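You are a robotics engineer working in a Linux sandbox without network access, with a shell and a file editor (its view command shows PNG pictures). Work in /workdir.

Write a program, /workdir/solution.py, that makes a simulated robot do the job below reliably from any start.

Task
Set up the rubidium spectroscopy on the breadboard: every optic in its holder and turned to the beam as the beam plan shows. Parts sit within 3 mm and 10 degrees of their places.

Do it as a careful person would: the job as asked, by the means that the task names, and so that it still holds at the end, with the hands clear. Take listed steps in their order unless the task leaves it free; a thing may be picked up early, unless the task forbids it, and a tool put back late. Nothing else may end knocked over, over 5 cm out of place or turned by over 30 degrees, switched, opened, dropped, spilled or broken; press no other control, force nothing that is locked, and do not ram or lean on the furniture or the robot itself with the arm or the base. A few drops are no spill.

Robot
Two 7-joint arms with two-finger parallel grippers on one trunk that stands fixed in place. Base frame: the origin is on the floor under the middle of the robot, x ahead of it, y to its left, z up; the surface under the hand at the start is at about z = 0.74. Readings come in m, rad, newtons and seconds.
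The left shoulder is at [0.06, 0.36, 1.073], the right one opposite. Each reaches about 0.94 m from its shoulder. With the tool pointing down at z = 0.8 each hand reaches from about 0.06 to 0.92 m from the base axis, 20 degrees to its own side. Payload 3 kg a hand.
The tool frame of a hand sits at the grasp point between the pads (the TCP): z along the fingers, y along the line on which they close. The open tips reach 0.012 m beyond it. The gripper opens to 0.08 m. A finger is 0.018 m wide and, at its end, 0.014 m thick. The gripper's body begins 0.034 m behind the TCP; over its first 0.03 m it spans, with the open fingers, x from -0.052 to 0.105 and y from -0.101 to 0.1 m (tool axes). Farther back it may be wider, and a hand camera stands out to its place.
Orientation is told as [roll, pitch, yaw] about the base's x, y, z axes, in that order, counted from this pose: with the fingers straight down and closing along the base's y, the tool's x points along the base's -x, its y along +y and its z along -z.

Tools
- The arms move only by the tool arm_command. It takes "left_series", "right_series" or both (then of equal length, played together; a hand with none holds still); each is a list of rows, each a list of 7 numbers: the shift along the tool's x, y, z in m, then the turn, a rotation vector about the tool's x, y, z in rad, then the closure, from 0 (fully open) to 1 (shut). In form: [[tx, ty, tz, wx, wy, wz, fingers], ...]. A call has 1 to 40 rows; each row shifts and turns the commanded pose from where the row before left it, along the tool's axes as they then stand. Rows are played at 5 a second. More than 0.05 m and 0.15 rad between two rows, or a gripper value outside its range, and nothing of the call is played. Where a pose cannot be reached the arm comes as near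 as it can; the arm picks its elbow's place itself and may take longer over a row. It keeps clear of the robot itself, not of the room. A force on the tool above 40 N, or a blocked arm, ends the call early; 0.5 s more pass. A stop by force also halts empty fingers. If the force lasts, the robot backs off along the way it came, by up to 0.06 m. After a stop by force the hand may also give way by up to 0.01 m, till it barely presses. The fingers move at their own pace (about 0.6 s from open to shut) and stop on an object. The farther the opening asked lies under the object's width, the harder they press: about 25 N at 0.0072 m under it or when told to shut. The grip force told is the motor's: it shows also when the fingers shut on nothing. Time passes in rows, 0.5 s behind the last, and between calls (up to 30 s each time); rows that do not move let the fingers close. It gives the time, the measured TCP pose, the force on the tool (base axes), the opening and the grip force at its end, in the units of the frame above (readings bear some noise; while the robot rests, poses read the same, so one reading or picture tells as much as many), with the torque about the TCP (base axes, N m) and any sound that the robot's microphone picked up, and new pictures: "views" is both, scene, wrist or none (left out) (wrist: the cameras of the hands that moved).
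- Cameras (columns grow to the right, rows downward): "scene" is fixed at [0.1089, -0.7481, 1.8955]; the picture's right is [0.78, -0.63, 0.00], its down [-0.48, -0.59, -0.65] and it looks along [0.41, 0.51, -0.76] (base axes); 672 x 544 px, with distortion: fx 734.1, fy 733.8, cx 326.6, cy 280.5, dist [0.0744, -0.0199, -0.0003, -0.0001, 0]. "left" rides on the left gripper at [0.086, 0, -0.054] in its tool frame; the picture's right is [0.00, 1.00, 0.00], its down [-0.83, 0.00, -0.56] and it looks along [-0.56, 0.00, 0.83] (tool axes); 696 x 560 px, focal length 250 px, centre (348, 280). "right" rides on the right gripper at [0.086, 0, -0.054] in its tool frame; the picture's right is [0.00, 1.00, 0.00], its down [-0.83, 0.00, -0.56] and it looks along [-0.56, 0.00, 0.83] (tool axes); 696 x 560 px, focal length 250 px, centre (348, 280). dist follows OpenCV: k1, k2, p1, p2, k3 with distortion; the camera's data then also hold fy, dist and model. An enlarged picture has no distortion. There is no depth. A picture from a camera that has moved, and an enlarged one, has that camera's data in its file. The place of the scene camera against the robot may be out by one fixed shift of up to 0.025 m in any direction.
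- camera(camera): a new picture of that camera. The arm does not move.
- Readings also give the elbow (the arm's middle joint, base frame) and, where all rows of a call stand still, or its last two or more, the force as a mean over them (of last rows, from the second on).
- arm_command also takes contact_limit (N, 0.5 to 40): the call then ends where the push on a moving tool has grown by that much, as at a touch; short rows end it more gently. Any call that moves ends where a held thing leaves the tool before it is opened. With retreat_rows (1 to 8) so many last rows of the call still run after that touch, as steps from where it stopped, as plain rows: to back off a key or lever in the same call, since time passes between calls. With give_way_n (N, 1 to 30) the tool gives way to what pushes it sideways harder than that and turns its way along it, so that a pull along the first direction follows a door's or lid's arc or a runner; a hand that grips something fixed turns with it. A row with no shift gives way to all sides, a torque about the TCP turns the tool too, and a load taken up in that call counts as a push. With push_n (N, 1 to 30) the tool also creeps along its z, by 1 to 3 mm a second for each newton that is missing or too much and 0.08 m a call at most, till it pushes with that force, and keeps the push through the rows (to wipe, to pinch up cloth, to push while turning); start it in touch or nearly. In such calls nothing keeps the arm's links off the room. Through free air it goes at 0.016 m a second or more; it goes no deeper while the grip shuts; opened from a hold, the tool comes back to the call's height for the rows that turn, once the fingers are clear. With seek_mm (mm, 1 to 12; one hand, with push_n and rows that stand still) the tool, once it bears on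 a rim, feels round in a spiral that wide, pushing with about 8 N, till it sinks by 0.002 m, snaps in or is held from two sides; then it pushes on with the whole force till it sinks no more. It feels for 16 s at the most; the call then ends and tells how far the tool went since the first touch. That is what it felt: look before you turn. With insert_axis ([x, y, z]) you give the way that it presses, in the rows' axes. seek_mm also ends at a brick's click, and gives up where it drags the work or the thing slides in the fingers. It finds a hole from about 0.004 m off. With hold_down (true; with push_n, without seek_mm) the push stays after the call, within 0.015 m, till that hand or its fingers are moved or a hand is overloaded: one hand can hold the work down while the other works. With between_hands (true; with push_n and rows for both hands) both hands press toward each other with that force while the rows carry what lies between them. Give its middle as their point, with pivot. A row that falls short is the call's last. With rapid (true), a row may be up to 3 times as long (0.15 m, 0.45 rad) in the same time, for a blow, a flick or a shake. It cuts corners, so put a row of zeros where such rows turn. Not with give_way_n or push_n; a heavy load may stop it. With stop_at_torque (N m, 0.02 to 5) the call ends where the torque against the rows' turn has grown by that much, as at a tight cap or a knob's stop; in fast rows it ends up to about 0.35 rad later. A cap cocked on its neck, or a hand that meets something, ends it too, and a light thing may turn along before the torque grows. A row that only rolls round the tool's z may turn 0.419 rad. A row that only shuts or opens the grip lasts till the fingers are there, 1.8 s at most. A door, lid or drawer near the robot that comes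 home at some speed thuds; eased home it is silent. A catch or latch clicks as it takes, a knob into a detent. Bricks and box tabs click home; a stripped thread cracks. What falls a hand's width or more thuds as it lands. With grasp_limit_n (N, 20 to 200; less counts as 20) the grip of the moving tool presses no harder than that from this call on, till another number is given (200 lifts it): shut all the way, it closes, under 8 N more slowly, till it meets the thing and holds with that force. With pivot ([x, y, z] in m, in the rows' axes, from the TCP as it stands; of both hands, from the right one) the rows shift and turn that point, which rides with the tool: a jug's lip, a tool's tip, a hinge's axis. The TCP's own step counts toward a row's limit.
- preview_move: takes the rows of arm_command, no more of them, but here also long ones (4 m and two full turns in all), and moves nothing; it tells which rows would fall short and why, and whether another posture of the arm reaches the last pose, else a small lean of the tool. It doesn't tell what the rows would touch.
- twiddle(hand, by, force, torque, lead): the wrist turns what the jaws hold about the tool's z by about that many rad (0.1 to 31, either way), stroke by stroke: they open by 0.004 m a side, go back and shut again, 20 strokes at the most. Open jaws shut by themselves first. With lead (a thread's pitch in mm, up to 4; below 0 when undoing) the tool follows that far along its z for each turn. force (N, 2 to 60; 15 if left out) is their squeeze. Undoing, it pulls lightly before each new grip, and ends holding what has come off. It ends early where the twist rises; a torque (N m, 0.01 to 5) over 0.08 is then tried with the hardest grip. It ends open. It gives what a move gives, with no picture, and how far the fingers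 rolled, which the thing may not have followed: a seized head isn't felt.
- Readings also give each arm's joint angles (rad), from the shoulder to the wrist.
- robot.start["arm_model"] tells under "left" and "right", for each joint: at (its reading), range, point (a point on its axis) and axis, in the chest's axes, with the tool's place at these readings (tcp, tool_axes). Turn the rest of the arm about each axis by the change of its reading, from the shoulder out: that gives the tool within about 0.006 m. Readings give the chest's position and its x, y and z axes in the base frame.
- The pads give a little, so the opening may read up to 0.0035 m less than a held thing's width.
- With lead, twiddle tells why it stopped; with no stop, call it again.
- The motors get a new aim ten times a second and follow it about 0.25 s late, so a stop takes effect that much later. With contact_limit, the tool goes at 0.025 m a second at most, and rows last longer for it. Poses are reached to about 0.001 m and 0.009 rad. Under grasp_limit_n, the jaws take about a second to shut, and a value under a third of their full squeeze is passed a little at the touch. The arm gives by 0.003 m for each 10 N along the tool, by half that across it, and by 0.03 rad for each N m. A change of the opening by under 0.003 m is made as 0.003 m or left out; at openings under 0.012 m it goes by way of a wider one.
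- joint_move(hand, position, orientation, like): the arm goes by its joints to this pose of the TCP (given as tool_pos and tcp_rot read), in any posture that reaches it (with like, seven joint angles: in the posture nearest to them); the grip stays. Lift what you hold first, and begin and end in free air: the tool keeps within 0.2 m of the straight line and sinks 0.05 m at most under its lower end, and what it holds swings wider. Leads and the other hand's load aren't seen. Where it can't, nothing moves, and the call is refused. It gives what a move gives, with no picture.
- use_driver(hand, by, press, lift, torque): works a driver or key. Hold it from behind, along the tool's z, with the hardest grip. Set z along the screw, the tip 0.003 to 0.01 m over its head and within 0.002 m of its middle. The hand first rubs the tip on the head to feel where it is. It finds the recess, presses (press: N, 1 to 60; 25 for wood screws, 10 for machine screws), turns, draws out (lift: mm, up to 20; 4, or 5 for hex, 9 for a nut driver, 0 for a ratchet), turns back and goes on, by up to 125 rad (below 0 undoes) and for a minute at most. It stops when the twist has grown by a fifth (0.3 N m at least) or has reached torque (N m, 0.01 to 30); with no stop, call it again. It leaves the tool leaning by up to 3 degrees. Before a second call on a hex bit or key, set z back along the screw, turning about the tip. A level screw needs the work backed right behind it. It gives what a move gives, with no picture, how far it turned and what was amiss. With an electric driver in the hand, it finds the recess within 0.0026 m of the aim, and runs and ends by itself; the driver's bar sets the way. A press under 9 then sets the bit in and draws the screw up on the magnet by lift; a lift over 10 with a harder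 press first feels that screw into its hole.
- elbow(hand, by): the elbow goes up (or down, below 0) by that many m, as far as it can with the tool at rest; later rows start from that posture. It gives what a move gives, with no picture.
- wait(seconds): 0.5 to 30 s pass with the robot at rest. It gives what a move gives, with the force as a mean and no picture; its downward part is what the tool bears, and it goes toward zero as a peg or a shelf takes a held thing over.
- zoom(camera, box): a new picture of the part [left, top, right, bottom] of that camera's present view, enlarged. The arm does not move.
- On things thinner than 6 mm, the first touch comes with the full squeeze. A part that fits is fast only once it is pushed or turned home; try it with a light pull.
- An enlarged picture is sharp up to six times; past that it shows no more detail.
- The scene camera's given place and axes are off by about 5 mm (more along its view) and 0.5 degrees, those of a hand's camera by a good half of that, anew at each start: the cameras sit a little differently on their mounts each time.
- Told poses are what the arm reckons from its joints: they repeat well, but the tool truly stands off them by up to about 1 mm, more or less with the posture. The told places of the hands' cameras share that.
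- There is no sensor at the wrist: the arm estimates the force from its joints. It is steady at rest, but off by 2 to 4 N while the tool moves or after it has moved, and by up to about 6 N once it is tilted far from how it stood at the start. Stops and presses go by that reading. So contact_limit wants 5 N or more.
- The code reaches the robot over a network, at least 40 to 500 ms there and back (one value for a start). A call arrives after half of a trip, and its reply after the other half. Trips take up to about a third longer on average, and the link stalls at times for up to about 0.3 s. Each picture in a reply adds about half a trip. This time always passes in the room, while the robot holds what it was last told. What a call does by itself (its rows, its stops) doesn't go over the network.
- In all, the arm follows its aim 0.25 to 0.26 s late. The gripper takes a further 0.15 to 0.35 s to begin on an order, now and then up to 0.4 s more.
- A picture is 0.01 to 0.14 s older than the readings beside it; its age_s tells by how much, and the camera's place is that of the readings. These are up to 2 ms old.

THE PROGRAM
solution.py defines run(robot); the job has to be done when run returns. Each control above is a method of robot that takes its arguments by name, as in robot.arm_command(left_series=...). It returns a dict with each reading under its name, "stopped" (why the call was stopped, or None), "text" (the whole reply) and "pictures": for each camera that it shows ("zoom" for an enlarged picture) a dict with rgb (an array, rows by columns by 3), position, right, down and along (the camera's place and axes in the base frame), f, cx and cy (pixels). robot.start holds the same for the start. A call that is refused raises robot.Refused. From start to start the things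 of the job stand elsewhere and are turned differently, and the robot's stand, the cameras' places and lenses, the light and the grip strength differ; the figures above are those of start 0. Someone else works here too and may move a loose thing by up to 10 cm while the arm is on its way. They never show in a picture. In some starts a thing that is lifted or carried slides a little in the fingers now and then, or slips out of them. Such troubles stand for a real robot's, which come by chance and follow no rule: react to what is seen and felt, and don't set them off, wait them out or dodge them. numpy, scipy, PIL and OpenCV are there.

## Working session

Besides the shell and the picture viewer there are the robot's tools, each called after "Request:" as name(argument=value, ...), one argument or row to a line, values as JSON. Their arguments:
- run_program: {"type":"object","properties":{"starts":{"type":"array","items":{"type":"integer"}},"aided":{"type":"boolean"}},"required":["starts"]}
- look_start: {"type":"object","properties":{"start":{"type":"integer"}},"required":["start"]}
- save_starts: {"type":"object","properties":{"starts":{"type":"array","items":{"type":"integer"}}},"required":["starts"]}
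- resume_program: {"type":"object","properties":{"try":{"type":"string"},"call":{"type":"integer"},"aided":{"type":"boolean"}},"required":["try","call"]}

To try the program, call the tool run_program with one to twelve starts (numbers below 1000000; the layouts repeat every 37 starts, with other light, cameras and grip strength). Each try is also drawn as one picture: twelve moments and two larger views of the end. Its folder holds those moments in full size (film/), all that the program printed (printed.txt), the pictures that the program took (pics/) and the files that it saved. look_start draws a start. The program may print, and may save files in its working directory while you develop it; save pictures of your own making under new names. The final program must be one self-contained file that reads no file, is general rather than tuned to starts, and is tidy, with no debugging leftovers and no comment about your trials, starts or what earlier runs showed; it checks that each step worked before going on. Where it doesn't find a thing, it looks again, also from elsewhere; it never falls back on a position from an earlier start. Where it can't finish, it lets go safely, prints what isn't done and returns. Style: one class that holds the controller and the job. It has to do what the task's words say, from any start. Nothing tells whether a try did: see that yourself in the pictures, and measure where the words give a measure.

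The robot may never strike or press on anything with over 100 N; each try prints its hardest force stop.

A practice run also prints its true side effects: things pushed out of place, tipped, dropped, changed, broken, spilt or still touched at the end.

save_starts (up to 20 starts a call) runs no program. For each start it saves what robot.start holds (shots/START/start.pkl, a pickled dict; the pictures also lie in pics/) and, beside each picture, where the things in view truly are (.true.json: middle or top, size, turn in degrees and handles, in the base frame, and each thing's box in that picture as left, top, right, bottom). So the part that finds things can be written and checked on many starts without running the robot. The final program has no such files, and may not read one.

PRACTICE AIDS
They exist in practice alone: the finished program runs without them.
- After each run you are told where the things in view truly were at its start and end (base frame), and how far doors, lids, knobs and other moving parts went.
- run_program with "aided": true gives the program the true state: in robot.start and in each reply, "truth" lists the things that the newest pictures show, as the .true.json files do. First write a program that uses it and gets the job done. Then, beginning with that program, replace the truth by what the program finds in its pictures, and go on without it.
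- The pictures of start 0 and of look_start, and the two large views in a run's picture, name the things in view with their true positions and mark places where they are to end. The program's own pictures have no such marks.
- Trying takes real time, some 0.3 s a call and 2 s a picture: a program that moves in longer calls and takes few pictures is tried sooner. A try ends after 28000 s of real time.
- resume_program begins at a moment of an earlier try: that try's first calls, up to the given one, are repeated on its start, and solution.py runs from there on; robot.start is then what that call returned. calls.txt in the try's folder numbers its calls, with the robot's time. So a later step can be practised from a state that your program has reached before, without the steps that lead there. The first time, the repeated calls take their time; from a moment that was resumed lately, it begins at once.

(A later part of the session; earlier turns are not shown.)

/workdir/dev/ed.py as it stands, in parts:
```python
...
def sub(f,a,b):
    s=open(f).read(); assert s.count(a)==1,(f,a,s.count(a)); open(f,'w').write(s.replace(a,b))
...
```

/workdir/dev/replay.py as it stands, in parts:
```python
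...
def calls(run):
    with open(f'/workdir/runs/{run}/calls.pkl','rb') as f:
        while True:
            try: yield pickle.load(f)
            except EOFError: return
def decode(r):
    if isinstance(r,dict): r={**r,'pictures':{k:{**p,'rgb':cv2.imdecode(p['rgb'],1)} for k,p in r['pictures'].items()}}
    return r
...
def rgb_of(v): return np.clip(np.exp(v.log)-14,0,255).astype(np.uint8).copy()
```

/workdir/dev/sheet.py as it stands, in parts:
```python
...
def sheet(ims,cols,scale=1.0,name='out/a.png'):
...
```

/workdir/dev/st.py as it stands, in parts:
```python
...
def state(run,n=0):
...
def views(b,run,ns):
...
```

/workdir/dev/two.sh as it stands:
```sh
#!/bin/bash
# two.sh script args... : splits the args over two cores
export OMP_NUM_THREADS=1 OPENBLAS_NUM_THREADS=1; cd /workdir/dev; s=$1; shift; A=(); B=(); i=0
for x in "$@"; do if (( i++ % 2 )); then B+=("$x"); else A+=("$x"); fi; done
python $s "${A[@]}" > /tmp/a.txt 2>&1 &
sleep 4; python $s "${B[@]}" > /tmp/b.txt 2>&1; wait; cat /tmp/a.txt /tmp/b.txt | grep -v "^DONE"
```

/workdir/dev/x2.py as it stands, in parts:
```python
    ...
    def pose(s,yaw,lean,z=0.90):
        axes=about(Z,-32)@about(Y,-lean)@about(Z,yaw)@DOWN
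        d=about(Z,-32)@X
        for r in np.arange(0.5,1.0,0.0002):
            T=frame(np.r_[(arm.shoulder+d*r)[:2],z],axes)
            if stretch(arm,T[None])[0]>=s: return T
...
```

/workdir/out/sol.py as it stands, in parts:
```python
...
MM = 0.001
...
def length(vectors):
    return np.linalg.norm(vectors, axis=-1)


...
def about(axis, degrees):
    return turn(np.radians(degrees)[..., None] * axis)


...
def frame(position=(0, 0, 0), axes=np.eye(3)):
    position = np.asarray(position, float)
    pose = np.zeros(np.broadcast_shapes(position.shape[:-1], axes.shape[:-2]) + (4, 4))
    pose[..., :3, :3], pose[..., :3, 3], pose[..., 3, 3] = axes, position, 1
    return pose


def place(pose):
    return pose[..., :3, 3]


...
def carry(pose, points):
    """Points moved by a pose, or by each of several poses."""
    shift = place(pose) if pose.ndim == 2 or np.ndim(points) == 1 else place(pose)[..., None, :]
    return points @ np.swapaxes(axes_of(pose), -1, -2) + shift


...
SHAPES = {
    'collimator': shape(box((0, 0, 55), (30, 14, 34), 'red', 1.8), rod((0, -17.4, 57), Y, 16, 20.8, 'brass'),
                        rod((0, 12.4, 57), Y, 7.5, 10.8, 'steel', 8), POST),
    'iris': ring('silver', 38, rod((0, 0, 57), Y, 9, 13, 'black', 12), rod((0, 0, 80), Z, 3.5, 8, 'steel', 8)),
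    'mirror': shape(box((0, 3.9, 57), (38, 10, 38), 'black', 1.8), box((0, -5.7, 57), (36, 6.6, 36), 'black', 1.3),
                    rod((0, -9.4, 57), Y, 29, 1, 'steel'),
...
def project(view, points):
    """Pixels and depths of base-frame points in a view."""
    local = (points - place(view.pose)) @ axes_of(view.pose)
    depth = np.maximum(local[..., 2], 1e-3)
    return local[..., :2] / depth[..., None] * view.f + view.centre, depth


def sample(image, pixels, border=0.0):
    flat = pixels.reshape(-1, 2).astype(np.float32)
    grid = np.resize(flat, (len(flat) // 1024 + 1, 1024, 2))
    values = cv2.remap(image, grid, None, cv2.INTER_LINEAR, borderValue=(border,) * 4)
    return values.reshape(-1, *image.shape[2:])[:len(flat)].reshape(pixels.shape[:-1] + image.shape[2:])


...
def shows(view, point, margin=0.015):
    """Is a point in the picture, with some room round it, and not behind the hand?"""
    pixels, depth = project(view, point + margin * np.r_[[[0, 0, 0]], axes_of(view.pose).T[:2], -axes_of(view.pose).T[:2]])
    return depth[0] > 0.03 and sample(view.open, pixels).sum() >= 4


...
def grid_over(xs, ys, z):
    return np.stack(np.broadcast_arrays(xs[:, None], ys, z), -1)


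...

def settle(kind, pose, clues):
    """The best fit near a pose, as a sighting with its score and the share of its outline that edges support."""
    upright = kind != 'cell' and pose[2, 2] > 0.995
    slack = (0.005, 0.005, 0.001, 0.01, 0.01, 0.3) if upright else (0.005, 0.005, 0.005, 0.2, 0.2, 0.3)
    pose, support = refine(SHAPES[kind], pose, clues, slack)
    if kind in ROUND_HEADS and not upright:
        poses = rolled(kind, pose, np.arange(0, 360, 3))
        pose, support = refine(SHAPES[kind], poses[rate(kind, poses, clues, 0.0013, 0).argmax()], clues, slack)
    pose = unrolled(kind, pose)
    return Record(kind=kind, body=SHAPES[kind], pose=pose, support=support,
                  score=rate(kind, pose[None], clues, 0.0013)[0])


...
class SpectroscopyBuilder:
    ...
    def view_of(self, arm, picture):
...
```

```bash
cd /workdir && cat src/g_steps.py; cat dev/hook.py dev/mk.sh dev/st.py dev/replay.py
```

```text
    # ------------------------------------------------------------ taking

    def creep(self, arm, *poses):
        """Moves slowly and stops at a touch."""
        return self.follow(arm, poses, contact_limit=8)

    def still_as_known(self, views, point, *but):
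        """Are the things round a point where they were? If not, they are found again."""
        places = self.surprises(views, point, *but)
        if places:
            self.look_again(places[:2])
        return not places

    def remeasure(self, move, views):
        """Fits the optic in close views and gives the move adjusted to that, or None."""
        part = move.part
        if not self.refit(part, views) or self.doubted(part, self.clues(part, views[-1:])):
            self.look_again([carry(part.pose, part.body.centre)])
            return None
        if move.target.seat and self.is_placed(part, move.target.seat):
            return None
        for ways, more in (([move.way], 0.7), (None, 1.5)):
            option = self.best_move(part, [move.target], self.resting(part), move.cost + more, arms=[move.arm], ways=ways)
            if option:
                return option
        return None

    def inspect(self, move):
        """Looks at an optic from the side and from right over it; gives the move, with the hand over it, or None."""
        arm, part = move.arm, move.part
        self.free_hand(arm)
        centre, grasp = carry(part.pose, part.body.centre), part.pose @ move.hold
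        eyes, views = [place(self.lifted(arm, grasp) @ CAMERA)], []
        for _ in range(1 if part.pose[2, 2] > 0.99 else 2):
            views.append(self.look_at(arm, centre, eyes, grasp))
            eyes.append(place(views[-1].pose))
        move = self.still_as_known(views, centre, part) and self.remeasure(move, views)
        for _ in range(3):
            if not move:
                break
            grasp, goal = part.pose @ move.hold, move.target.pose @ move.hold
            if not self.in_reach(arm, [grasp, goal]):
                self.refused.append((arm.side, move.target.pose @ move.way.pose if self.in_reach(arm, [grasp])
                                     else part.pose @ move.way.pose))
                break
            if not self.come_over(arm, grasp):
                self.refused.append((arm.side, part.pose @ move.way.pose))
                self.untangle(arm)
                break
            self.set_gap(arm, move.gap)
            tips = carry(grasp, np.array(list(product((-0.01, 0.01), (-0.055, 0.055), [0.012]))))
            clearance = carry(part.pose, part.body.corners)[:, 2].max() + 0.012 - tips[:, 2].min()
            if not self.creep(arm, frame(Z * min(clearance, arm.aim[2, 3] - grasp[2, 3])) @ grasp):
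                self.mishap(move)
                break
            views.append(self.picture(arm))
            way, move = move.way, self.still_as_known(views[-1:], centre, part) and self.remeasure(move, views)
            if move and move.way is way:
                return move
        return None

    def mishap(self, move):
        """After a bump or an empty grip: looks again, and all over the bench if this grasp has failed before."""
        self.look_again([carry(move.part.pose, move.part.body.centre)],
                        self.among(self.failed, move.arm, move.part.pose @ move.way.pose))

    def take(self, planned):
        """Inspects and grips an optic; gives the move as made, or None. A grasp that fails twice is given up."""
        grasp = planned.part.pose @ planned.way.pose
        move = self.inspect(planned)
        if move and self.grip(move):
            return move
        (self.refused if self.among(self.failed, planned.arm, grasp) else self.failed).append((planned.arm.side, grasp))
        return None

    def grip(self, move):
        """Goes down round the optic and shuts the fingers; tells whether they hold it."""
        arm, grasp = move.arm, move.part.pose @ move.hold
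        self.vouched = []
        if abs(self.gap(arm) - move.gap) > 0.002:
            self.set_gap(arm, move.gap)
        self.creep(arm, frame(Z * (arm.aim[2, 3] - grasp[2, 3])) @ grasp, grasp)
        off = place(inverse(self.tool(arm)) @ grasp)
        if length(off) < 0.003:
            self.set_gap(arm, 0)
            if -0.004 < self.gap(arm) - move.way.width < 0.004:
                arm.load, arm.hold = move.part, frame(off * (1, 0, 1)) @ inverse(move.hold)
                return True
            self.set_gap(arm, max(move.gap, self.gap(arm) + 0.008))
        self.mishap(move)
        return False

    def drag(self, move):
        """Presses the fingertips lightly on an optic and draws it along."""
        arm, centre = move.arm, carry(move.part.pose, move.part.body.centre)
        self.free_hand(arm)
        if not (self.in_reach(arm, [move.tool]) and self.come_over(arm, move.tool)):
            self.refused.append((arm.side, move.tool))
            self.untangle(arm)
        elif self.still_as_known([self.picture(arm)], centre):
            self.set_gap(arm, 0)
            if not self.creep(arm, frame(-Z * 0.008) @ move.tool) and arm.aim[2, 3] - move.tool[2, 3] < 0.005:
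                pressed = frame(-Z * 0.002) @ arm.aim
                self.follow(arm, [pressed, frame(move.shift) @ pressed], contact_limit=16)
            self.free_hand(arm)
            self.vouched = []
            self.look_again([centre + move.shift / 2])

    # ------------------------------------------------------------ putting

    def holding(self, arm):
        """Is the load still between the fingers? If it was felt to leave, they first get time to shut."""
        if 'left the tool' in str(self.readings['stopped']):
            self.set_gap(arm, 0)
        return self.gap(arm) > 0.004

    def load_guesses(self, arm, pose, tool):
        """Poses to which the load may have slid, swung or rolled in the fingers."""
        axes, kind = axes_of(tool), arm.load.kind
        guesses = [nudged(pose, np.r_[axes @ (x, 0, z), axes[:, 1] * swung], place(tool))
                   for x, z, swung in product((-0.005, 0, 0.005), (0, 0.005, 0.01), (-0.2, 0, 0.2))]
        guesses += [frame(-Z * sunk) @ pose for sunk in (0.015, 0.02, 0.025)]
        if kind in ROUND_HEADS:
            guesses += list(rolled(kind, pose, [-15, -10, -5, 5, 10, 15]))
        if kind == 'cell' and self.gap(arm) > 0.06:
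            guesses += list(pose @ frame(axes=about(Z, [-30, -20, -10, -5, 5, 10, 20, 30])))
        return guesses

    def measure_load(self, arm, view, seat=None):
        """Fits the optic in the fingers anew; tells how well the fit is borne out."""
        kind, body, pose, axes = arm.load.kind, arm.load.body, view.tool @ arm.hold, axes_of(view.tool)
        view = Record(**{**vars(view), 'open': view.past_hand.copy()})
        if seat and seat.kind != 'cell':
            paint(view.open, view, seat.pose, seat.form.solids, 0)
        fits = [refine(body, pose, [view], (0.002, 0.0005, 0.001, 0.02, 0.06, 0.03), axes=axes)]
        for guess in self.load_guesses(arm, fits[0][0], view.tool):
            fitted, support = refine(body, guess, [view], (0.004, 0.0005, 0.004, 0.02, 0.2, 0.03), axes=axes)
            slid = carry(fitted @ inverse(pose), place(view.tool)) - place(view.tool)
            unlikely = length(np.maximum(slid, (-np.inf, -np.inf, 0)))
            fits.append((fitted, support - (0.06 if seat else 0.03) - 20 * unlikely))
        fitted, support = max(fits, key=lambda fit: fit[1])
        eye = carry(inverse(pose), place(view.pose))
        post_hidden = (np.abs(eye[:2]) < eye[2] * np.array([0.39, 0.21])).all()
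        if kind in ROUND_HEADS and post_hidden:
            up = pose[:3, 2] @ axes_of(fitted)
            fitted = rolled(kind, fitted, np.degrees(np.arctan2(up[0], up[2])))
        arm.hold = inverse(view.tool) @ fitted
        return support

    def seat_view(self, arm, seat):
        """An enlarged picture of the load and its seat."""
        rim = carry(seat.pose, seat.form.corners[seat.form.corners[:, 2] > -0.02])
        return self.close_up(arm, np.r_[rim, carry(arm.aim @ arm.hold, arm.load.body.corners)])

    def sight_seat(self, arm, target):
        """The target's pose as a picture of the load over its seat shows it."""
        seat, view = target.seat, self.seat_view(arm, target.seat)
        self.measure_load(arm, view)
        slack = 0.0015 if seat.kind else 0.003
        fitted, support = refine(seat.form, seat.pose, [view], (slack, slack, 0.0002, 0.001, 0.001, 0.01))
        return fitted @ inverse(seat.pose) @ target.pose if support > 0.3 else target.pose

    def push_home(self, arm, goal, rim):
        """Goes slowly past a seat's rim, feeling for the bore if a post stops there; tells if it met the bottom."""
        arm.aim = self.tool(arm)
        past = self.creep(arm, frame(Z * (arm.aim[2, 3] - goal[2, 3])) @ goal, frame(Z * (rim + 0.004)) @ goal) \
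            and self.follow(arm, [frame(Z * (rim - 0.006)) @ goal], 0.0015, contact_limit=10)
        if not past and self.holding(arm) and arm.load.kind != 'cell' and abs(arm.aim[2, 3] - goal[2, 3] - rim) < 0.006:
            self.follow(arm, [arm.aim] * 2, push_n=10, seek_mm=4, insert_axis=[float(v) for v in -arm.aim[2, :3]])
            arm.aim = self.tool(arm)
        left = arm.aim[2, 3] - goal[2, 3]
        if not self.holding(arm) or left > rim - 0.004:
            return False
        return not self.follow(arm, [frame(-Z * (left + 0.008)) @ arm.aim], 0.002, contact_limit=8)

    def lower(self, arm, target):
        """Lowers the load into a seat or onto a top; tells whether it got all the way."""
        goal, seat = target.pose @ inverse(arm.hold), target.seat
        if seat is None:
            self.creep(arm, self.skimmed(arm, goal), frame(-Z * MM) @ goal)
            return self.holding(arm) and self.tool(arm)[2, 3] - goal[2, 3] < 0.004
        rim = seat.form.corners[:, 2].max() - arm.load.body.corners[:, 2].min()
        hover = frame(Z * (rim + 0.01))
        if not self.creep(arm, self.skimmed(arm, goal), hover @ goal):
            return False
        slide = 0.0
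        for _ in range(4 if seat.kind == 'cell' else 3):
            sighted = self.sight_seat(arm, target) @ frame(X * slide)
            goal = sighted @ inverse(arm.hold)
            bears = self.push_home(arm, goal, rim)
            if not self.holding(arm):
                break
            self.measure_load(arm, self.seat_view(arm, seat), seat)
            pose = self.tool(arm) @ arm.hold
            off = place(pose) - place(sighted)
            play = 0.003 if seat.kind == 'cell' else 0.007
            if bears and abs(off[2]) < play and length(off) < play + 0.003 and self.is_level(arm.load.kind, pose):
                return True
            if seat.kind == 'cell':
                slide -= 0.0012 * np.sign(pose[2, 0])
            self.follow(arm, [frame(Z * (place(hover @ goal) - place(arm.aim))) @ arm.aim], 0.006)
        return False

    def release(self, move):
        """Opens the fingers, backs them out from under any overhang, rises and looks at what was put down."""
        arm, part = move.arm, move.part
        arm.load, part.pose, self.vouched = None, unrolled(part.kind, move.target.pose), []
        self.set_gap(arm, move.gap)
        backed = arm.aim @ frame(np.outer(np.arange(0, 0.06, 0.005), -Z))
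        steps = hand_clear(relief([*self.fixtures(), *self.parts], -0.0012), backed, move.gap).argmax()
        if steps:
            self.creep(arm, backed[steps])
        self.free_hand(arm)
        meant, there = part.pose, self.refit(part, [self.picture(arm)])
        shift = length(carry(part.pose, part.body.corners) - carry(meant, part.body.corners)).max()
        part.pose = meant
        if not there or shift > 0.004:
            self.look_again([carry(part.pose, part.body.centre)])

    def with_load(self, move, failed):
        """The move as the optic now sits in the fingers: to its target, else to a spare seat or a free patch."""
        arm, part, width = move.arm, move.part, move.way.width
        holds = np.array([inverse(arm.hold)] * 2)
        way = Record(pose=holds[0], width=width, dislike=0, holds=holds, gaps=np.array([move.gap, width + 0.005]),
                     costs=np.array([0.0, 1.0]))
        choices = (lambda: [move.target], lambda: self.spare_targets(part) if len(failed) < 2 else [],
                   lambda: self.floor_targets(part, 20), lambda: self.spare_targets(part))
        for choice in choices:
            targets = [one for one in choice() if all(length(place(one.pose) - spot) > 0.005 for spot in failed)]
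            option = self.best_move(part, targets, self.resting(), LIMITS[-1], arms=[arm], ways=[way])
            if option:
                return option
        return None

    def deliver(self, move):
        """Carries the optic to its target and puts it there; if that fails, somewhere safe."""
        arm, way, failed = move.arm, move.way, []
        for attempt in range(6):
            goal = move.target.pose @ inverse(arm.hold)
            arrived = self.come_over(arm, goal, low=not (attempt or self.missing()))
            bumped = self.readings['stopped']
            if not self.holding(arm) or self.gap(arm) < way.width - 0.007:
                break
            view = self.picture(arm)
            if self.measure_load(arm, view) < 0.2:
                break
            if bumped:
                self.look_again([np.r_[place(arm.aim)[:2], BOARD_TOP]])
            elif not arrived:
                self.refused += [(arm.side, goal), (arm.side, move.target.pose @ way.pose)]
            calm = arrived and self.still_as_known([view], place(goal))
            target, move = move.target, self.with_load(move, failed)
            if not (move and self.holding(arm)):
                break
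            if calm and move.target is target:
                if self.lower(arm, target):
                    self.release(move)
                    return
                if not self.holding(arm):
                    break
                failed.append(place(target.pose))
                self.look_again([place(target.pose)], len(failed) == 2)
        self.let_go(arm)
        self.look_again([np.r_[place(arm.aim)[:2], BOARD_TOP]])

    def let_go(self, arm):
        """Sets down whatever the hand still holds on the nearest free patch, and opens the fingers."""
        if arm.load and self.holding(arm):
            spots = [place(target.pose) for target in self.floor_targets(arm.load, 40)]
            spot = min(spots, default=place(arm.aim),
                       key=lambda spot: length(spot - place(arm.aim)) + length(spot - arm.shoulder))
            self.travel(arm, frame(spot, axes_of(arm.aim)))
            if self.holding(arm):
                self.creep(arm, frame(Z * (TABLE_TOP - arm.aim[2, 3])) @ arm.aim)
        if arm.load:
            self.forget(arm.load)
            self.set_gap(arm, self.gap(arm) + 0.015)
            arm.load = None
        self.rise(arm)

    # ------------------------------------------------------------ the whole job

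    def check_board(self):
        """Measures every optic on the board once more, each from several sides."""
        views = []
        for x, y in ((0.05, 0.15), (0.03, 0.03), (-0.03, -0.14)):
            views += self.look_round(carry(self.board.pose, np.array([x, y, 0.06])))
        self.update(views, place(self.board.pose), 0.25)
        self.look_again([])
        for part in self.parts:
            part.stuck = None

    def build(self):
        self.survey()
        self.look_again([])
        checked = False
        for _ in range(MOST_MOVES):
            move = self.next_move()
            if move is None and checked:
                break
            checked = move is None
            if move is None:
                self.check_board()
            elif move.way is None:
                move.part.moved += 1
                self.drag(move)
            elif move := self.take(move):
                move.part.moved += 1
                self.deliver(move)

    def run(self):
        try:
            self.build()
        except (self.robot.Refused, RuntimeError) as trouble:
            print('Stopped early:', trouble)
        for arm in self.arms:
            self.let_go(arm)
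            self.retire(arm)
        done = [index for index, seat in enumerate(self.holders) if any(self.is_placed(p, seat) for p in self.parts)]
        left = [kind for index, (kind, *_) in enumerate(PLAN) if index not in done]
        print('Not in place: ' + ', '.join(left) if left else 'All optics are in place.')


def run(robot):
    SpectroscopyBuilder(robot).run()


# ======== DEV HOOK (not part of the final file)
import pickle as _pk, time as _tm, traceback as _tb, os as _os
_NAMES={'rubidium vapour cell':'cell','mirror mount':'mirror','green lens holder':'lens','red beam collimator':'collimator','beam dump':'dump','orange photodiode':'photodiode','white iris':'iris','purple filter holder':'filter','splitter cube':'cube','blue waveplate':'blue waveplate','yellow waveplate':'yellow waveplate'}
_LIMIT=3600
class _Watch(Exception): pass
class _Rec:
    def __init__(s,robot,keep=True):
        s.r=robot; s.start=robot.start; s.Refused=robot.Refused; s.n=0; s.truth=[]; s.clock=0; s.pics=0
        s.f=open('calls.pkl','wb') if keep else None; s.dump('start',{},robot.start); s.out=open('log.txt','w') if keep else None; s.t0=_tm.time()
    def dump(s,name,kw,r):
        if isinstance(r,dict):
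            if r.get('truth'): s.truth=r['truth']
            s.clock=r.get('clock',s.clock); s.pics+=len(r.get('pictures') or {})
            if s.f: r={**r,'pictures':{k:{**p,'rgb':cv2.imencode('.png',p['rgb'],[cv2.IMWRITE_PNG_COMPRESSION,1])[1]} for k,p in (r.get('pictures') or {}).items()}}
        if s.f: _pk.dump((name,kw,r),s.f); s.f.flush()
    def say(s,*a):
        line=f'[{s.n} {s.clock:.0f}s {_tm.time()-s.t0:.0f}r] '+' '.join(map(str,a))
        if s.out: s.out.write(line+'\n'); s.out.flush()
        else: print(line,flush=True)
    def __getattr__(s,name):
        def call(**kw):
            s.n+=1
            if s.f and _tm.time()-s.t0>_LIMIT: raise _Watch()
            try: r=getattr(s.r,name)(**kw)
            except s.Refused as e: s.dump(name,kw,str(e)); s.say('REFUSED',name,e); raise
            s.dump(name,kw,r)
            if r.get('stopped') and 'contact_limit' not in kw: s.say('STOPPED',name,r['stopped'])
            if name=='preview_move' and 'every row is in reach' not in r['text']: s.say('PREVIEW',r['text'][:300].replace('\n',' '))
            for l in r.get('text','').split('\n'):
                if 'heard' in l or 'sound' in l: s.say('TEXT',l[:300])
            return r
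        return call
def _v(v,k=1e3): return '('+' '.join(f'{x*k:.1f}' for x in v)+')'
class _Dev(SpectroscopyBuilder):
    def say(s,*a): s.robot.say(*a)
    def err(s,kind,pose):
        T=[t for t in s.robot.truth if _NAMES.get(t['name'])==kind]
        if not T: return ''
        cs=SHAPES[kind].corners; cs=cs[cs[:,2]<{'iris':.077,'dump':.069}.get(kind,1)]; c=carry(pose,(cs.min(0)+cs.max(0))/2)
        t=min(T,key=lambda t:length(c-t['centre'])); m=180 if kind in TWO_WAYS else 360
        yaw=(np.degrees(np.arctan2(pose[1,0],pose[0,0]))-t['yaw']+m/2)%m-m/2
        return f"ERR{_v(c-t['centre'])} y{yaw:.0f} t{np.degrees(np.arccos(np.clip(pose[2,2],-1,1))):.0f}/{t['tilt']}"
    def next_move(s):
        if s.robot.f: _pk.dump((s.robot.n,dict(mounts=[a.mount for a in s.arms],board=s.board.pose,furn=[(f.side,len(f.body.solids)==1,f.pose) for f in s.furniture],parts=[(p.kind,p.pose) for p in s.parts])),open('states.pkl','ab'))
        t=_tm.time(); m=super().next_move()
        if m:
            s.count=getattr(s,'count',0)+1
            if s.count>45: raise _Watch()
            if m.way is None: s.say(f"DRAG {m.part.kind} {m.arm.name} lean{np.degrees(lean_of(axes_of(m.tool))):.0f} at{_v(place(m.tool))} by{_v(m.shift)} t{_tm.time()-t:.0f}"); return m
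            seat=m.target.seat; to='floor' if seat is None else 'HOME' if seat.kind==m.part.kind else 'holder' if seat.kind else 'socket'
            s.say(f"MOVE {m.part.kind}>{to} {m.arm.name} c{m.cost:.1f} w{m.way.width*1e3:.0f} g{m.gap*1e3:.0f} lean{np.degrees(lean_of(axes_of(m.part.pose@m.hold))):.0f}/{np.degrees(lean_of(axes_of(m.target.pose@m.hold))):.0f} from{_v(place(m.part.pose))} t{_tm.time()-t:.0f}")
        return m
    def take_stock(s,views):
        super().take_stock(views); s.say('STOCK board',_v(place(s.board.pose)),'missing',s.missing(),[f'{p.kind[:4]}{p.score*100:.0f}' for p in s.parts],[f'{f.score:.2f}' for f in s.furniture])
    def remeasure(s,move,views):
        old=move.part.pose; r=super().remeasure(move,views); p=move.part
        s.say('  meas',len(views),'shift',_v(place(p.pose)-place(old)),s.err(p.kind,p.pose),f'c{r.cost:.1f}' if r else 'NONE'); return r
    def doubted(s,part,clues):
        r=super().doubted(part,clues)
        if r: s.say('  DOUBT',part.kind,len(clues),f'{rate(part.kind,part.pose[None],clues,0.002)[0]:.2f}',s.err(part.kind,part.pose))
        return r
    def refit(s,part,views):
        g=settle(part.kind,part.pose,s.clues(part,views)); r=super().refit(part,views)
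        if not r or g.score+g.support<0.45: s.say('  WEAK' if r else '  GONE',part.kind,len(views),f'sc{g.score:.2f} sup{g.support:.2f}',s.err(part.kind,part.pose))
        return r
    def look_again(s,points,everywhere=False):
        if points: s.say('  LOOK AGAIN',[_v(p) for p in points],everywhere)
        old={id(p):p.pose for p in s.parts}; keep=list(s.parts); super().look_again(points,everywhere)
        for p in s.resting():
            if id(p) not in old or length(place(p.pose)-place(old[id(p)]))>0.002: s.say('   now',p.kind,_v(place(p.pose)),f'up{p.pose[2,2]:.2f} s{p.score:.2f}','new' if id(p) not in old else 'shifted',s.err(p.kind,p.pose))
        if s.missing(): s.say('   MISSING',s.missing())
    def grip(s,move):
        r=super().grip(move); s.say('  grip',r,f'gap{s.gap(move.arm)*1e3:.1f} F{s.readings[move.arm.name+"_grip_force"]}'); return r
    def mishap(s,move):
        s.say('  MISHAP',_v(place(s.tool(move.arm))-place(move.part.pose@move.hold)),f'gap{s.gap(move.arm)*1e3:.1f}',s.readings['stopped']); super().mishap(move)
    def measure_load(s,arm,view,seat=None):
        old=arm.hold; r=super().measure_load(arm,view,seat); c=arm.load.body.head
        s.say('  load',f's{r:.2f} d',_v(carry(arm.hold,c)-carry(old,c)),_v(turn_of(axes_of(arm.hold)@axes_of(old).T),57.3),f'gap{s.gap(arm)*1e3:.1f}',s.err(arm.load.kind,view.tool@arm.hold)); return r
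    def sight_seat(s,arm,target):
        r=super().sight_seat(arm,target); s.say('  seat',_v(place(r)-place(target.pose))); s.goal=r@inverse(arm.hold); return r
    def creep(s,arm,*poses):
        r=super().creep(arm,*poses)
        if not r: s.say('  touch',_v(place(s.tool(arm))-place(poses[-1])),'F',s.readings[arm.name+'_contact_force'],str(s.readings['stopped'])[:40])
        return r
    def follow(s,arm,poses,stride=0.048,**kw):
        r=super().follow(arm,poses,stride,**kw)
        if 'seek_mm' in kw: s.say('  SEEK',_v(place(s.tool(arm))-place(poses[-1])),str(s.readings['stopped'])[28:70])
        return r
    def push_home(s,arm,goal,rim):
        r=super().push_home(arm,goal,rim); s.say('  home' if r else '  NOT HOME',_v(place(s.tool(arm))-place(goal)),'F',s.readings[arm.name+'_contact_force']); return r
    def low_route(s,arm,goal):
        W=super().low_route(arm,goal); A=np.array(W); fall=(carry(A@arm.hold,arm.load.body.corners)[...,2].min(-1)-0.74)*1e3
        s.say(f'  route rows{len(W)} fall {fall[0]:.0f} {fall.max():.0f} {fall[-1]:.0f} haz{s.hazard(arm,A).max()*1e3:.0f}'); return W
    def come_over(s,arm,tool,low=False):
        r=super().come_over(arm,tool,low)
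        if not r: s.say('  NO ROOM',arm.name,_v(place(s.tool(arm))-place(s.lifted(arm,tool))),s.readings[arm.name+'_joint angles'])
        return r
    def lower(s,arm,target):
        r=super().lower(arm,target)
        if not r: s.say('  LOWER FAILED')
        return r
    def release(s,move):
        super().release(move); s.say('  put',s.err(move.part.kind,move.part.pose))
    def untangle(s,arm): s.say('  UNTANGLE',arm.name,_v(place(s.tool(arm)))); super().untangle(arm)
    def let_go(s,arm):
        if arm.load: s.say('  LET GO',arm.load.kind,f'gap{s.gap(arm)*1e3:.1f}',_v(place(s.tool(arm))))
        super().let_go(arm)
    def check_board(s):
        super().check_board()
        for seat in s.holders:
            ps=[p for p in s.parts if p.kind==seat.kind]
            if ps:
                p=min(ps,key=lambda p:length(place(p.pose)-place(seat.pose))); o=inverse(seat.pose)@p.pose; m=180 if p.kind in TWO_WAYS else 360
                s.say('  check',p.kind,_v(place(p.pose)-place(seat.pose)),f'y{(np.degrees(np.arctan2(o[1,0],o[0,0]))+m/2)%m-m/2:.1f}',s.is_placed(p,seat),s.err(p.kind,p.pose))
def run(robot,keep=True):
    r=_Rec(robot,keep)
    try: _Dev(r).run()
    except Exception: r.say(_tb.format_exc()); print(_tb.format_exc()[-700:])
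    print('calls',r.n,'pics',r.pics,'clock',r.clock,'real',round(_tm.time()-r.t0),'MB',__import__('resource').getrusage(0).ru_maxrss//1024)
#!/bin/bash
# mk.sh [final] : builds solution.py with (default) or without the dev hook
cd /workdir; dev/build.sh
if [ "$1" = final ]; then cp out/sol.py solution.py; else cat out/sol.py dev/hook.py > solution.py; fi
python -m py_compile solution.py && python -m pyflakes out/sol.py 2>/dev/null; wc -l solution.py
# state(run,n): builder as it was at call n; views(b,run,ns)
from replay import *
from solh import _NAMES
def pack(b): return dict(mounts=[a.mount for a in b.arms],board=b.board.pose,furn=[(f.side,len(f.body.solids)==1,f.pose) for f in b.furniture],parts=[(p.kind,p.pose) for p in b.parts])
def state(run,n=0):
    fn=f'/workdir/runs/{run}/states.pkl'
    if not os.path.exists(fn):
        class K(recorded(run)._Dev):
            def next_move(s): raise Done('survey')
        pickle.dump((0,pack(replay(run,999,K))),open(fn,'wb'))
    S=None
    with open(fn,'rb') as f:
        while True:
            try: k,s=pickle.load(f)
            except EOFError: break
            if S is None or k<=n: S=s
    class R:
        class Refused(Exception): pass
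        def say(s,*a): print(*a)
    r=R(); r.start=decode(next(calls(run))[2]); r.truth=[]; r.f=None; b=Dev(r)
    for a,m in zip(b.arms,S['mounts']): a.mount=m
    b.board=Record(body=BOARD,pose=S['board']); b.furnish([Record(body=CARD if c else STANDS[sd],pose=P,side=sd) for sd,c,P in S['furn']])
    b.parts=[Record(kind=k,body=SHAPES[k],pose=P,moved=0,handy=None,stuck=None,score=0) for k,P in S['parts']]
    return b
def views(b,run,ns):
    V=[]
    for n,(name,kw,rep) in enumerate(calls(run)):
        if isinstance(rep,dict):
            if 'left_tool_pos' in rep: b.readings=rep
            if rep.get('truth'): b.robot.truth=rep['truth']
            if n in ns and rep['pictures']:
                k,p=list(decode(rep)['pictures'].items())[0]; V.append(b.view_of([a for a in b.arms if a.name==kw['camera']][0],p)); V[-1].n=n
        if n>=max(ns): return V
def lying_pose(kind,t):
    "rough"
    return None
def show(V,things,size=330,pad=0.06):
    ims=[]
    for v in V:
        c,d=project(v,carry(things[0][1],things[0][0].centre)); h=pad*v.f/d; k=size/(2*h); off=c-h
        im=cv2.warpAffine(rgb_of(v),np.array([[k,0,(.5-off[0])*k-.5],[0,k,(.5-off[1])*k-.5]]),(size,size))
        for (body,P),col in zip(things,((0,255,0),(255,0,0),(255,255,0))): dr(v,body,P,im,k,col,off)
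        ims.append(im)
    sheet(ims,min(len(ims),4),name='/workdir/out/a.png')
"""replay(run, until): runs the current program against a recorded try; stops at call `until` (or at the first mismatch)."""
import sys,pickle,os,time; sys.path[:0]=['/workdir/out','/workdir/dev']
os.system('cd /workdir; dev/build.sh; cat out/sol.py dev/hook.py > out/solh.py')
import solh
from solh import *
from solh import _Dev as Dev,_Rec as Rec,_v as vv_
from sheet import sheet
def calls(run):
    with open(f'/workdir/runs/{run}/calls.pkl','rb') as f:
        while True:
            try: yield pickle.load(f)
            except EOFError: return
def decode(r):
    if isinstance(r,dict): r={**r,'pictures':{k:{**p,'rgb':cv2.imdecode(p['rgb'],1)} for k,p in r['pictures'].items()}}
    return r
class Done(BaseException): pass
class Tape:
    class Refused(Exception): pass
    def __init__(s,run,until): s.it=calls(run); s.start=decode(next(s.it)[2]); s.n=0; s.until=until
    def __getattr__(s,name):
        def call(**kw):
            if s.n>=s.until: raise Done('until')
            s.n+=1; nm,k,r=next(s.it)
            if nm!=name: raise Done(f'mismatch at {s.n}: {name} vs {nm}')
            if isinstance(r,str): raise s.Refused(r)
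            return decode(r)
        return call
def recorded(run):
    import importlib.util as u
    sp=u.spec_from_file_location('rec',f'/workdir/runs/{run}/solution.py'); m=u.module_from_spec(sp); sp.loader.exec_module(m); return m
def replay(run,until,cls=None):
    b=(cls or Dev)(Rec(Tape(run,until),False))
    try: b.run()
    except Done as e: print('DONE',e)
    return b
def dr(v,b,P,im,k=1,col=(0,255,0),off=(0,0)):
    pts,ac,rim=outline(b,carry(inverse(P),place(v.pose)),1500); px,d=project(v,carry(P,pts))
    for p in px[d>0.02]: cv2.circle(im,tuple(np.round(((p-off+.5)*k-.5)*16).astype(int)),10,col,-1,cv2.LINE_AA,4)
def rgb_of(v): return np.clip(np.exp(v.log)-14,0,255).astype(np.uint8).copy()
```

```bash
cd /workdir && grep -n "cube" runs/020_start22/log.txt | cut -c1-170; echo; grep -n "cube" runs/019_start8/log.txt | cut -c1-170; cat dev/pic.py; free -g; nproc; ls runs/020_start22 runs/020_start23
```

```text
1:[30 47s 264r] STOCK board (685.2 9.4 753.0) missing [] ['coll47', 'phot46', 'yell40', 'lens56', 'cube37', 'filt39', 'blue46', 'cell51', 'mirr50', 'mirr47', 'mirr46', 'm
78:[185 376s 714r] MOVE cube>HOME left c1.7 w34 g42 lean0/0 from(720.2 323.3 751.7) t1
194:[428 811s 1307r]   check cube (0.7 0.3 1.1) y0.0 True ERR(0.8 -0.2 1.5) y-90 t0/0

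1:[30 57s 183r] STOCK board (685.2 -38.8 753.0) missing [] ['coll50', 'phot46', 'yell55', 'lens41', 'cube41', 'filt45', 'blue40', 'cell36', 'mirr55', 'mirr52', 'mirr43', 
2:[30 57s 199r] MOVE cube>socket left c1.9 w34 g49 lean0/0 from(710.5 93.2 753.6) t15
71:[205 461s 703r] STOCK board (685.2 -38.8 753.0) missing [] ['coll50', 'phot46', 'yell55', 'lens41', 'cube41', 'filt45', 'blue40', 'cell36', 'mirr55', 'mirr52', 'mirr43
147:[344 765s 1140r] MOVE cube>HOME left c1.7 w34 g42 lean0/0 from(573.6 360.0 751.8) t1
154:[356 788s 1166r]   LET GO cube gap0.0 (639.3 295.6 856.4)
156:[366 803s 1194r]    now cube (607.9 333.7 783.4) up-0.34 s0.38 new ERR(0.2 0.2 1.1) y90 t110/109
168:[389 864s 1277r] MOVE cube>floor left c5.2 w34 g49 lean10/14 from(607.9 333.7 783.4) t9
176:[408 908s 1330r] MOVE cube>socket left c4.2 w34 g49 lean61/45 from(697.7 513.9 768.4) t3
187:[432 957s 1390r] MOVE cube>HOME left c1.7 w34 g42 lean0/0 from(567.0 288.5 751.0) t4
304:[678 1474s 2097r]   check cube (0.3 -0.1 0.9) y0.2 True ERR(0.4 1.0 1.3) y-90 t0/0
# pic.py run n1 n2 ... : contact sheet of the pictures of these calls
import sys,pickle,cv2,numpy as np
sys.path.insert(0,'/workdir/dev')
run=sys.argv[1]; want=list(map(int,sys.argv[2:])); ims=[]
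with open(f'/workdir/runs/{run}/calls.pkl','rb') as f:
    for n in range(max(want)+1):
        nm,kw,r=pickle.load(f)
        if n in want:
            for k,p in r['pictures'].items():
                im=cv2.resize(cv2.imdecode(p['rgb'],1),(696,560))[...,::-1].copy(); cv2.putText(im,f'{n} {k}',(5,20),0,.7,(0,0,255),2); ims.append(im)
while len(ims)%2: ims.append(ims[0]*0)
cv2.imwrite('/workdir/out/a.png',np.vstack([np.hstack(ims[i:i+2]) for i in range(0,len(ims),2)]))
               total        used        free      shared  buff/cache   available
Mem:               3           0           3           0           0           3
Swap:              0           0           0
2
runs/020_start22:
calls.pkl
calls.txt
film
film.png
log.txt
pics
printed.txt
solution.py
states.pkl

runs/020_start23:
calls.pkl
calls.txt
film
film.png
log.txt
pics
printed.txt
solution.py
states.pkl
```

```bash
cd /workdir && sed -n 78,90p runs/020_start22/log.txt | cut -c1-170; sed -n 186,204p runs/020_start22/calls.txt | cut -c1-100; cd dev; cat > /tmp/c1.py <<'E'
from st import *
import sys
run=sys.argv[1]; ns=list(map(int,sys.argv[3:])); b=state(run,int(sys.argv[2])); V=views(b,run,ns)
p=[p for p in b.parts if p.kind=='cube'][0]
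ims=[]
for v in V:
    c,d=project(v,carry(p.pose,p.body.centre)); size=330; h=0.035*v.f/d; k=size/(2*h); off=c-h
    im=cv2.warpAffine(rgb_of(v),np.array([[k,0,(.5-off[0])*k-.5],[0,k,(.5-off[1])*k-.5]]),(size,size),flags=cv2.INTER_CUBIC); cv2.putText(im,f'{v.n} {v.f/d/1000:.2f}',(4,16),0,.5,(255,0,0)); ims.append(im)
sheet(ims,4,name='/workdir/out/a.png')
E
PYTHONPATH=.:$PYTHONPATH python /tmp/c1.py 020_start22 185 $(seq 1 30) $(seq 186 192)
```

```text
[185 376s 714r] MOVE cube>HOME left c1.7 w34 g42 lean0/0 from(720.2 323.3 751.7) t1
[187 383s 720r]   meas 1 shift (-0.1 0.1 -0.1) ERR(0.1 -0.6 1.0) y89 t0/0 c1.7
[192 389s 727r]   meas 2 shift (0.3 -0.1 -0.0) ERR(0.4 -0.7 1.0) y90 t0/0 c1.7
[194 394s 731r]   grip True gap33.5 F33.8
[194 394s 732r]   route rows12 fall 52 69 69 haz14
[197 400s 740r]   load s0.56 d (0.4 -0.1 -0.0) (0.0 -0.1 -0.2) gap33.5 ERR(0.1 -0.5 0.8) y90 t0/0
[199 402s 745r]   load s0.57 d (0.3 -0.1 -0.1) (-0.0 -0.3 -0.0) gap33.5 ERR(0.7 -0.1 0.9) y90 t0/0
[199 402s 745r]   seat (0.1 -0.3 -0.0)
[202 410s 753r]   home (-0.1 1.0 1.1) F [-0.7, 0.1, 2.1]
[203 410s 755r]   load s0.50 d (-0.2 -0.0 0.2) (-0.0 0.4 -0.2) gap33.5 ERR(0.5 -0.5 0.1) y-90 t1/1
[207 416s 761r]   put ERR(0.1 -0.6 0.4) y-90 t0/0
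[207 416s 762r] MOVE cell>HOME right c0.0 w25 g40 lean0/0 from(565.6 -520.7 752.4) t0
[210 424s 769r]   meas 1 shift (-0.3 2.0 1.5) ERR(0.3 -0.7 0.9) y-1 t0/10 c0.0
186 382.7 s arm_command
187 382.9 s camera
188 383.6 s preview_move
189 385.4 s arm_command
190 386.8 s arm_command
191 388.8 s arm_command
192 389.0 s camera
193 392.0 s arm_command
194 393.8 s arm_command
195 396.9 s arm_command
196 399.8 s arm_command
197 400.0 s camera
198 402.4 s arm_command
199 402.6 s zoom
200 404.6 s arm_command
201 406.7 s arm_command
202 409.8 s arm_command
203 410.0 s zoom
204 412.1 s arm_command
```

```bash
cd /workdir/dev; sed -i 's/^for v in V:/for v in [v for v in V if shows(v,carry(p.pose,p.body.centre))]:/' /tmp/c1.py; PYTHONPATH=.:$PYTHONPATH python /tmp/c1.py 020_start22 185 $(seq 1 30) $(seq 186 192)
```

```text
(no output)
```

View /workdir/out/a.png

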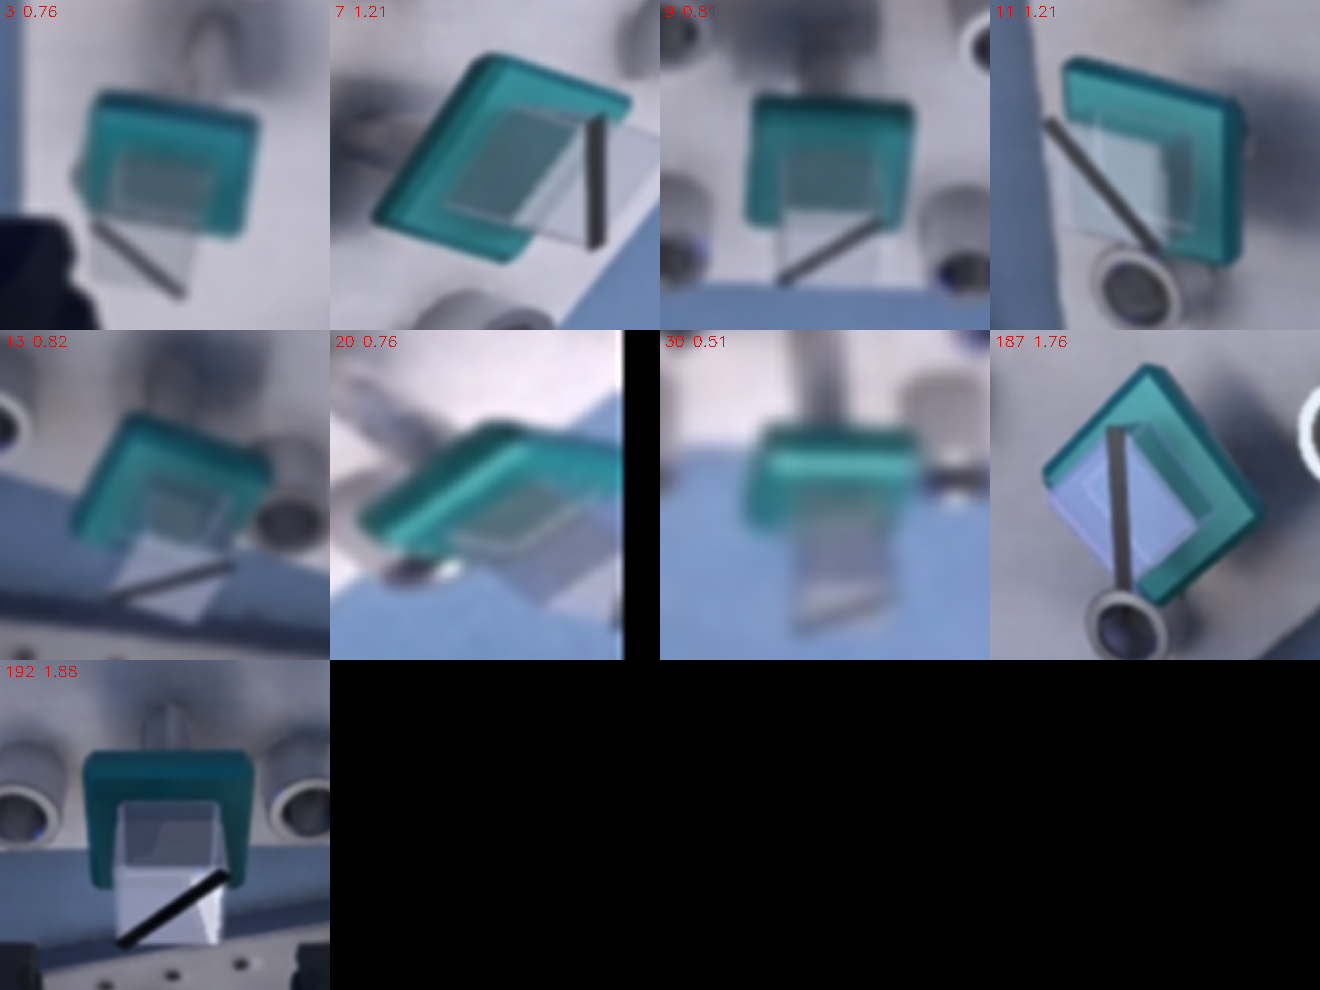

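```bash
cd /workdir/dev; cat ed.py; cat > /tmp/p.py <<'E'
from ed import *
sub(c,'''def settle(kind, pose, clues):''','''def line_contrast(pose, clues):
    """How clearly the views show the dark line across the top of the cube in a pose."""
    strip = grid_over(np.arange(-12, 12.1), np.arange(-5, 5.1, 0.5), 66.6) @ about(Z, -45) * MM
    total = 0.0
    for clue in clues:
        pixels = project(clue, carry(pose, strip))[0]
        profile = sample(clue.open, pixels).min(1) @ sample(clue.log, pixels).mean(2) / len(strip)
        total += (np.minimum(profile[:-12], profile[12:]) - profile[6:-6]).max()
    return total


def settle(kind, pose, clues):''')
E
PYTHONPATH=.:$PYTHONPATH python /tmp/p.py
cat > t35.py <<'E'
# cube diagonal: contrast of the true and the quarter-turned pose in every single picture
from st import *
for run in sys.argv[1:]:
    b=state(run,0); out=[]
    for n,(name,kw,rep) in enumerate(calls(run)):
        if not isinstance(rep,dict): continue
        if 'left_tool_pos' in rep: b.readings=rep
        if name!='camera': continue
        T=[t for t in rep.get('truth',[]) if t['name']=='splitter cube']
        if not T or T[0]['tilt']>2: continue
        t=T[0]; P=frame(np.array(t['centre'])-Z*0.0333,about(Z,t['yaw']))
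        arm=[a for a in b.arms if a.name==kw['camera']][0]; F=b.furniture; b.furniture=[]
        v=b.view_of(arm,decode(rep)['pictures'][arm.name]); b.furniture=F
        if not shows(v,carry(P,SHAPES['cube'].head)): continue
        d=length(place(v.pose)-place(P)-Z*.06)
        out.append((n,d,line_contrast(P,[v]),line_contrast(P@frame(axes=about(Z,90)),[v])))
    o=np.array(out); near=o[:,1]<0.2
    df=o[:,2]-o[:,3]
    print(run,len(o),'near',near.sum(),'true',np.percentile(o[near,2],[0,10,50]).round(2),'false',np.percentile(o[near,3],[50,90,100]).round(2),'diff near',np.sort(df[near])[:4].round(2),'far',np.percentile(df[~near],[0,5,50]).round(2), 'worst',o[df.argmin(),:2].round(2))
E
./two.sh t35.py 020_start16 020_start17 020_start18 020_start19 020_start20 020_start21 020_start22 020_start23 019_start8 019_start6
```

```text
c,d,e,f,g,h=['/workdir/'+x for x in ('src/c_vision.py','src/d_grasp.py','src/e_job.py','src/f_steps.py','src/g_steps.py','dev/hook.py')]
a_,b_='/workdir/src/a_geometry.py','/workdir/src/b_models.py'
def sub(f,a,b):
    s=open(f).read(); assert s.count(a)==1,(f,a,s.count(a)); open(f,'w').write(s.replace(a,b))
def between(f,a,b,new):
    s=open(f).read(); assert s.count(a)==1,(a,s.count(a)); i=s.index(a); j=s.index(b,i+1) if b else len(s); open(f,'w').write(s[:i]+new+s[j:])
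020_start16 72 near 19 true [0.05 0.39 0.68] false [-0.05 -0.02 -0.01] diff near [0.06 0.36 0.45 0.53] far [-0.11 -0.07  0.2 ] worst [8.31e+02 2.90e-01]
020_start18 56 near 18 true [0.01 0.5  0.98] false [-0.06 -0.01  0.  ] diff near [0.01 0.5  0.53 0.59] far [-0.04 -0.02  0.32] worst [512.     0.52]
020_start20 58 near 22 true [0.   0.45 0.99] false [-0.05 -0.03  0.  ] diff near [0.03 0.04 0.46 0.71] far [-0.08 -0.04  0.08] worst [147.     0.37]
020_start22 38 near 17 true [-0.01  0.6   0.91] false [-0.04 -0.01  0.  ] diff near [-0.    0.58  0.66  0.75] far [-0.03 -0.01  0.35] worst [30.    0.59]
019_start8 54 near 24 true [0.02 0.41 0.95] false [-0.06 -0.02  0.  ] diff near [0.04 0.22 0.46 0.47] far [-0.14 -0.09  0.1 ] worst [5.35e+02 2.50e-01]
020_start17 49 near 20 true [0.13 0.48 0.84] false [-0.04 -0.03 -0.01] diff near [0.17 0.38 0.53 0.54] far [-0.04 -0.01  0.25] worst [13.    0.49]
020_start19 67 near 21 true [0.   0.53 0.88] false [-0.05 -0.02  0.  ] diff near [0.   0.06 0.59 0.62] far [-0.1  -0.07  0.17] worst [242.    0.3]
020_start21 51 near 23 true [0.   0.5  0.92] false [-0.05 -0.02 -0.01] diff near [0.02 0.54 0.55 0.58] far [0.  0.  0.5] worst [20.    0.56]
020_start23 14 near 3 true [0.57 0.65 0.99] false [-0.08 -0.07 -0.07] diff near [0.65 1.07 1.35] far [0.   0.01 0.17] worst [84.    0.28]
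019_start6 75 near 25 true [0.   0.52 0.85] false [-0.05 -0.03 -0.02] diff near [0.03 0.48 0.55 0.56] far [-0.04 -0.01  0.05] worst [2.96e+02 2.30e-01]
```

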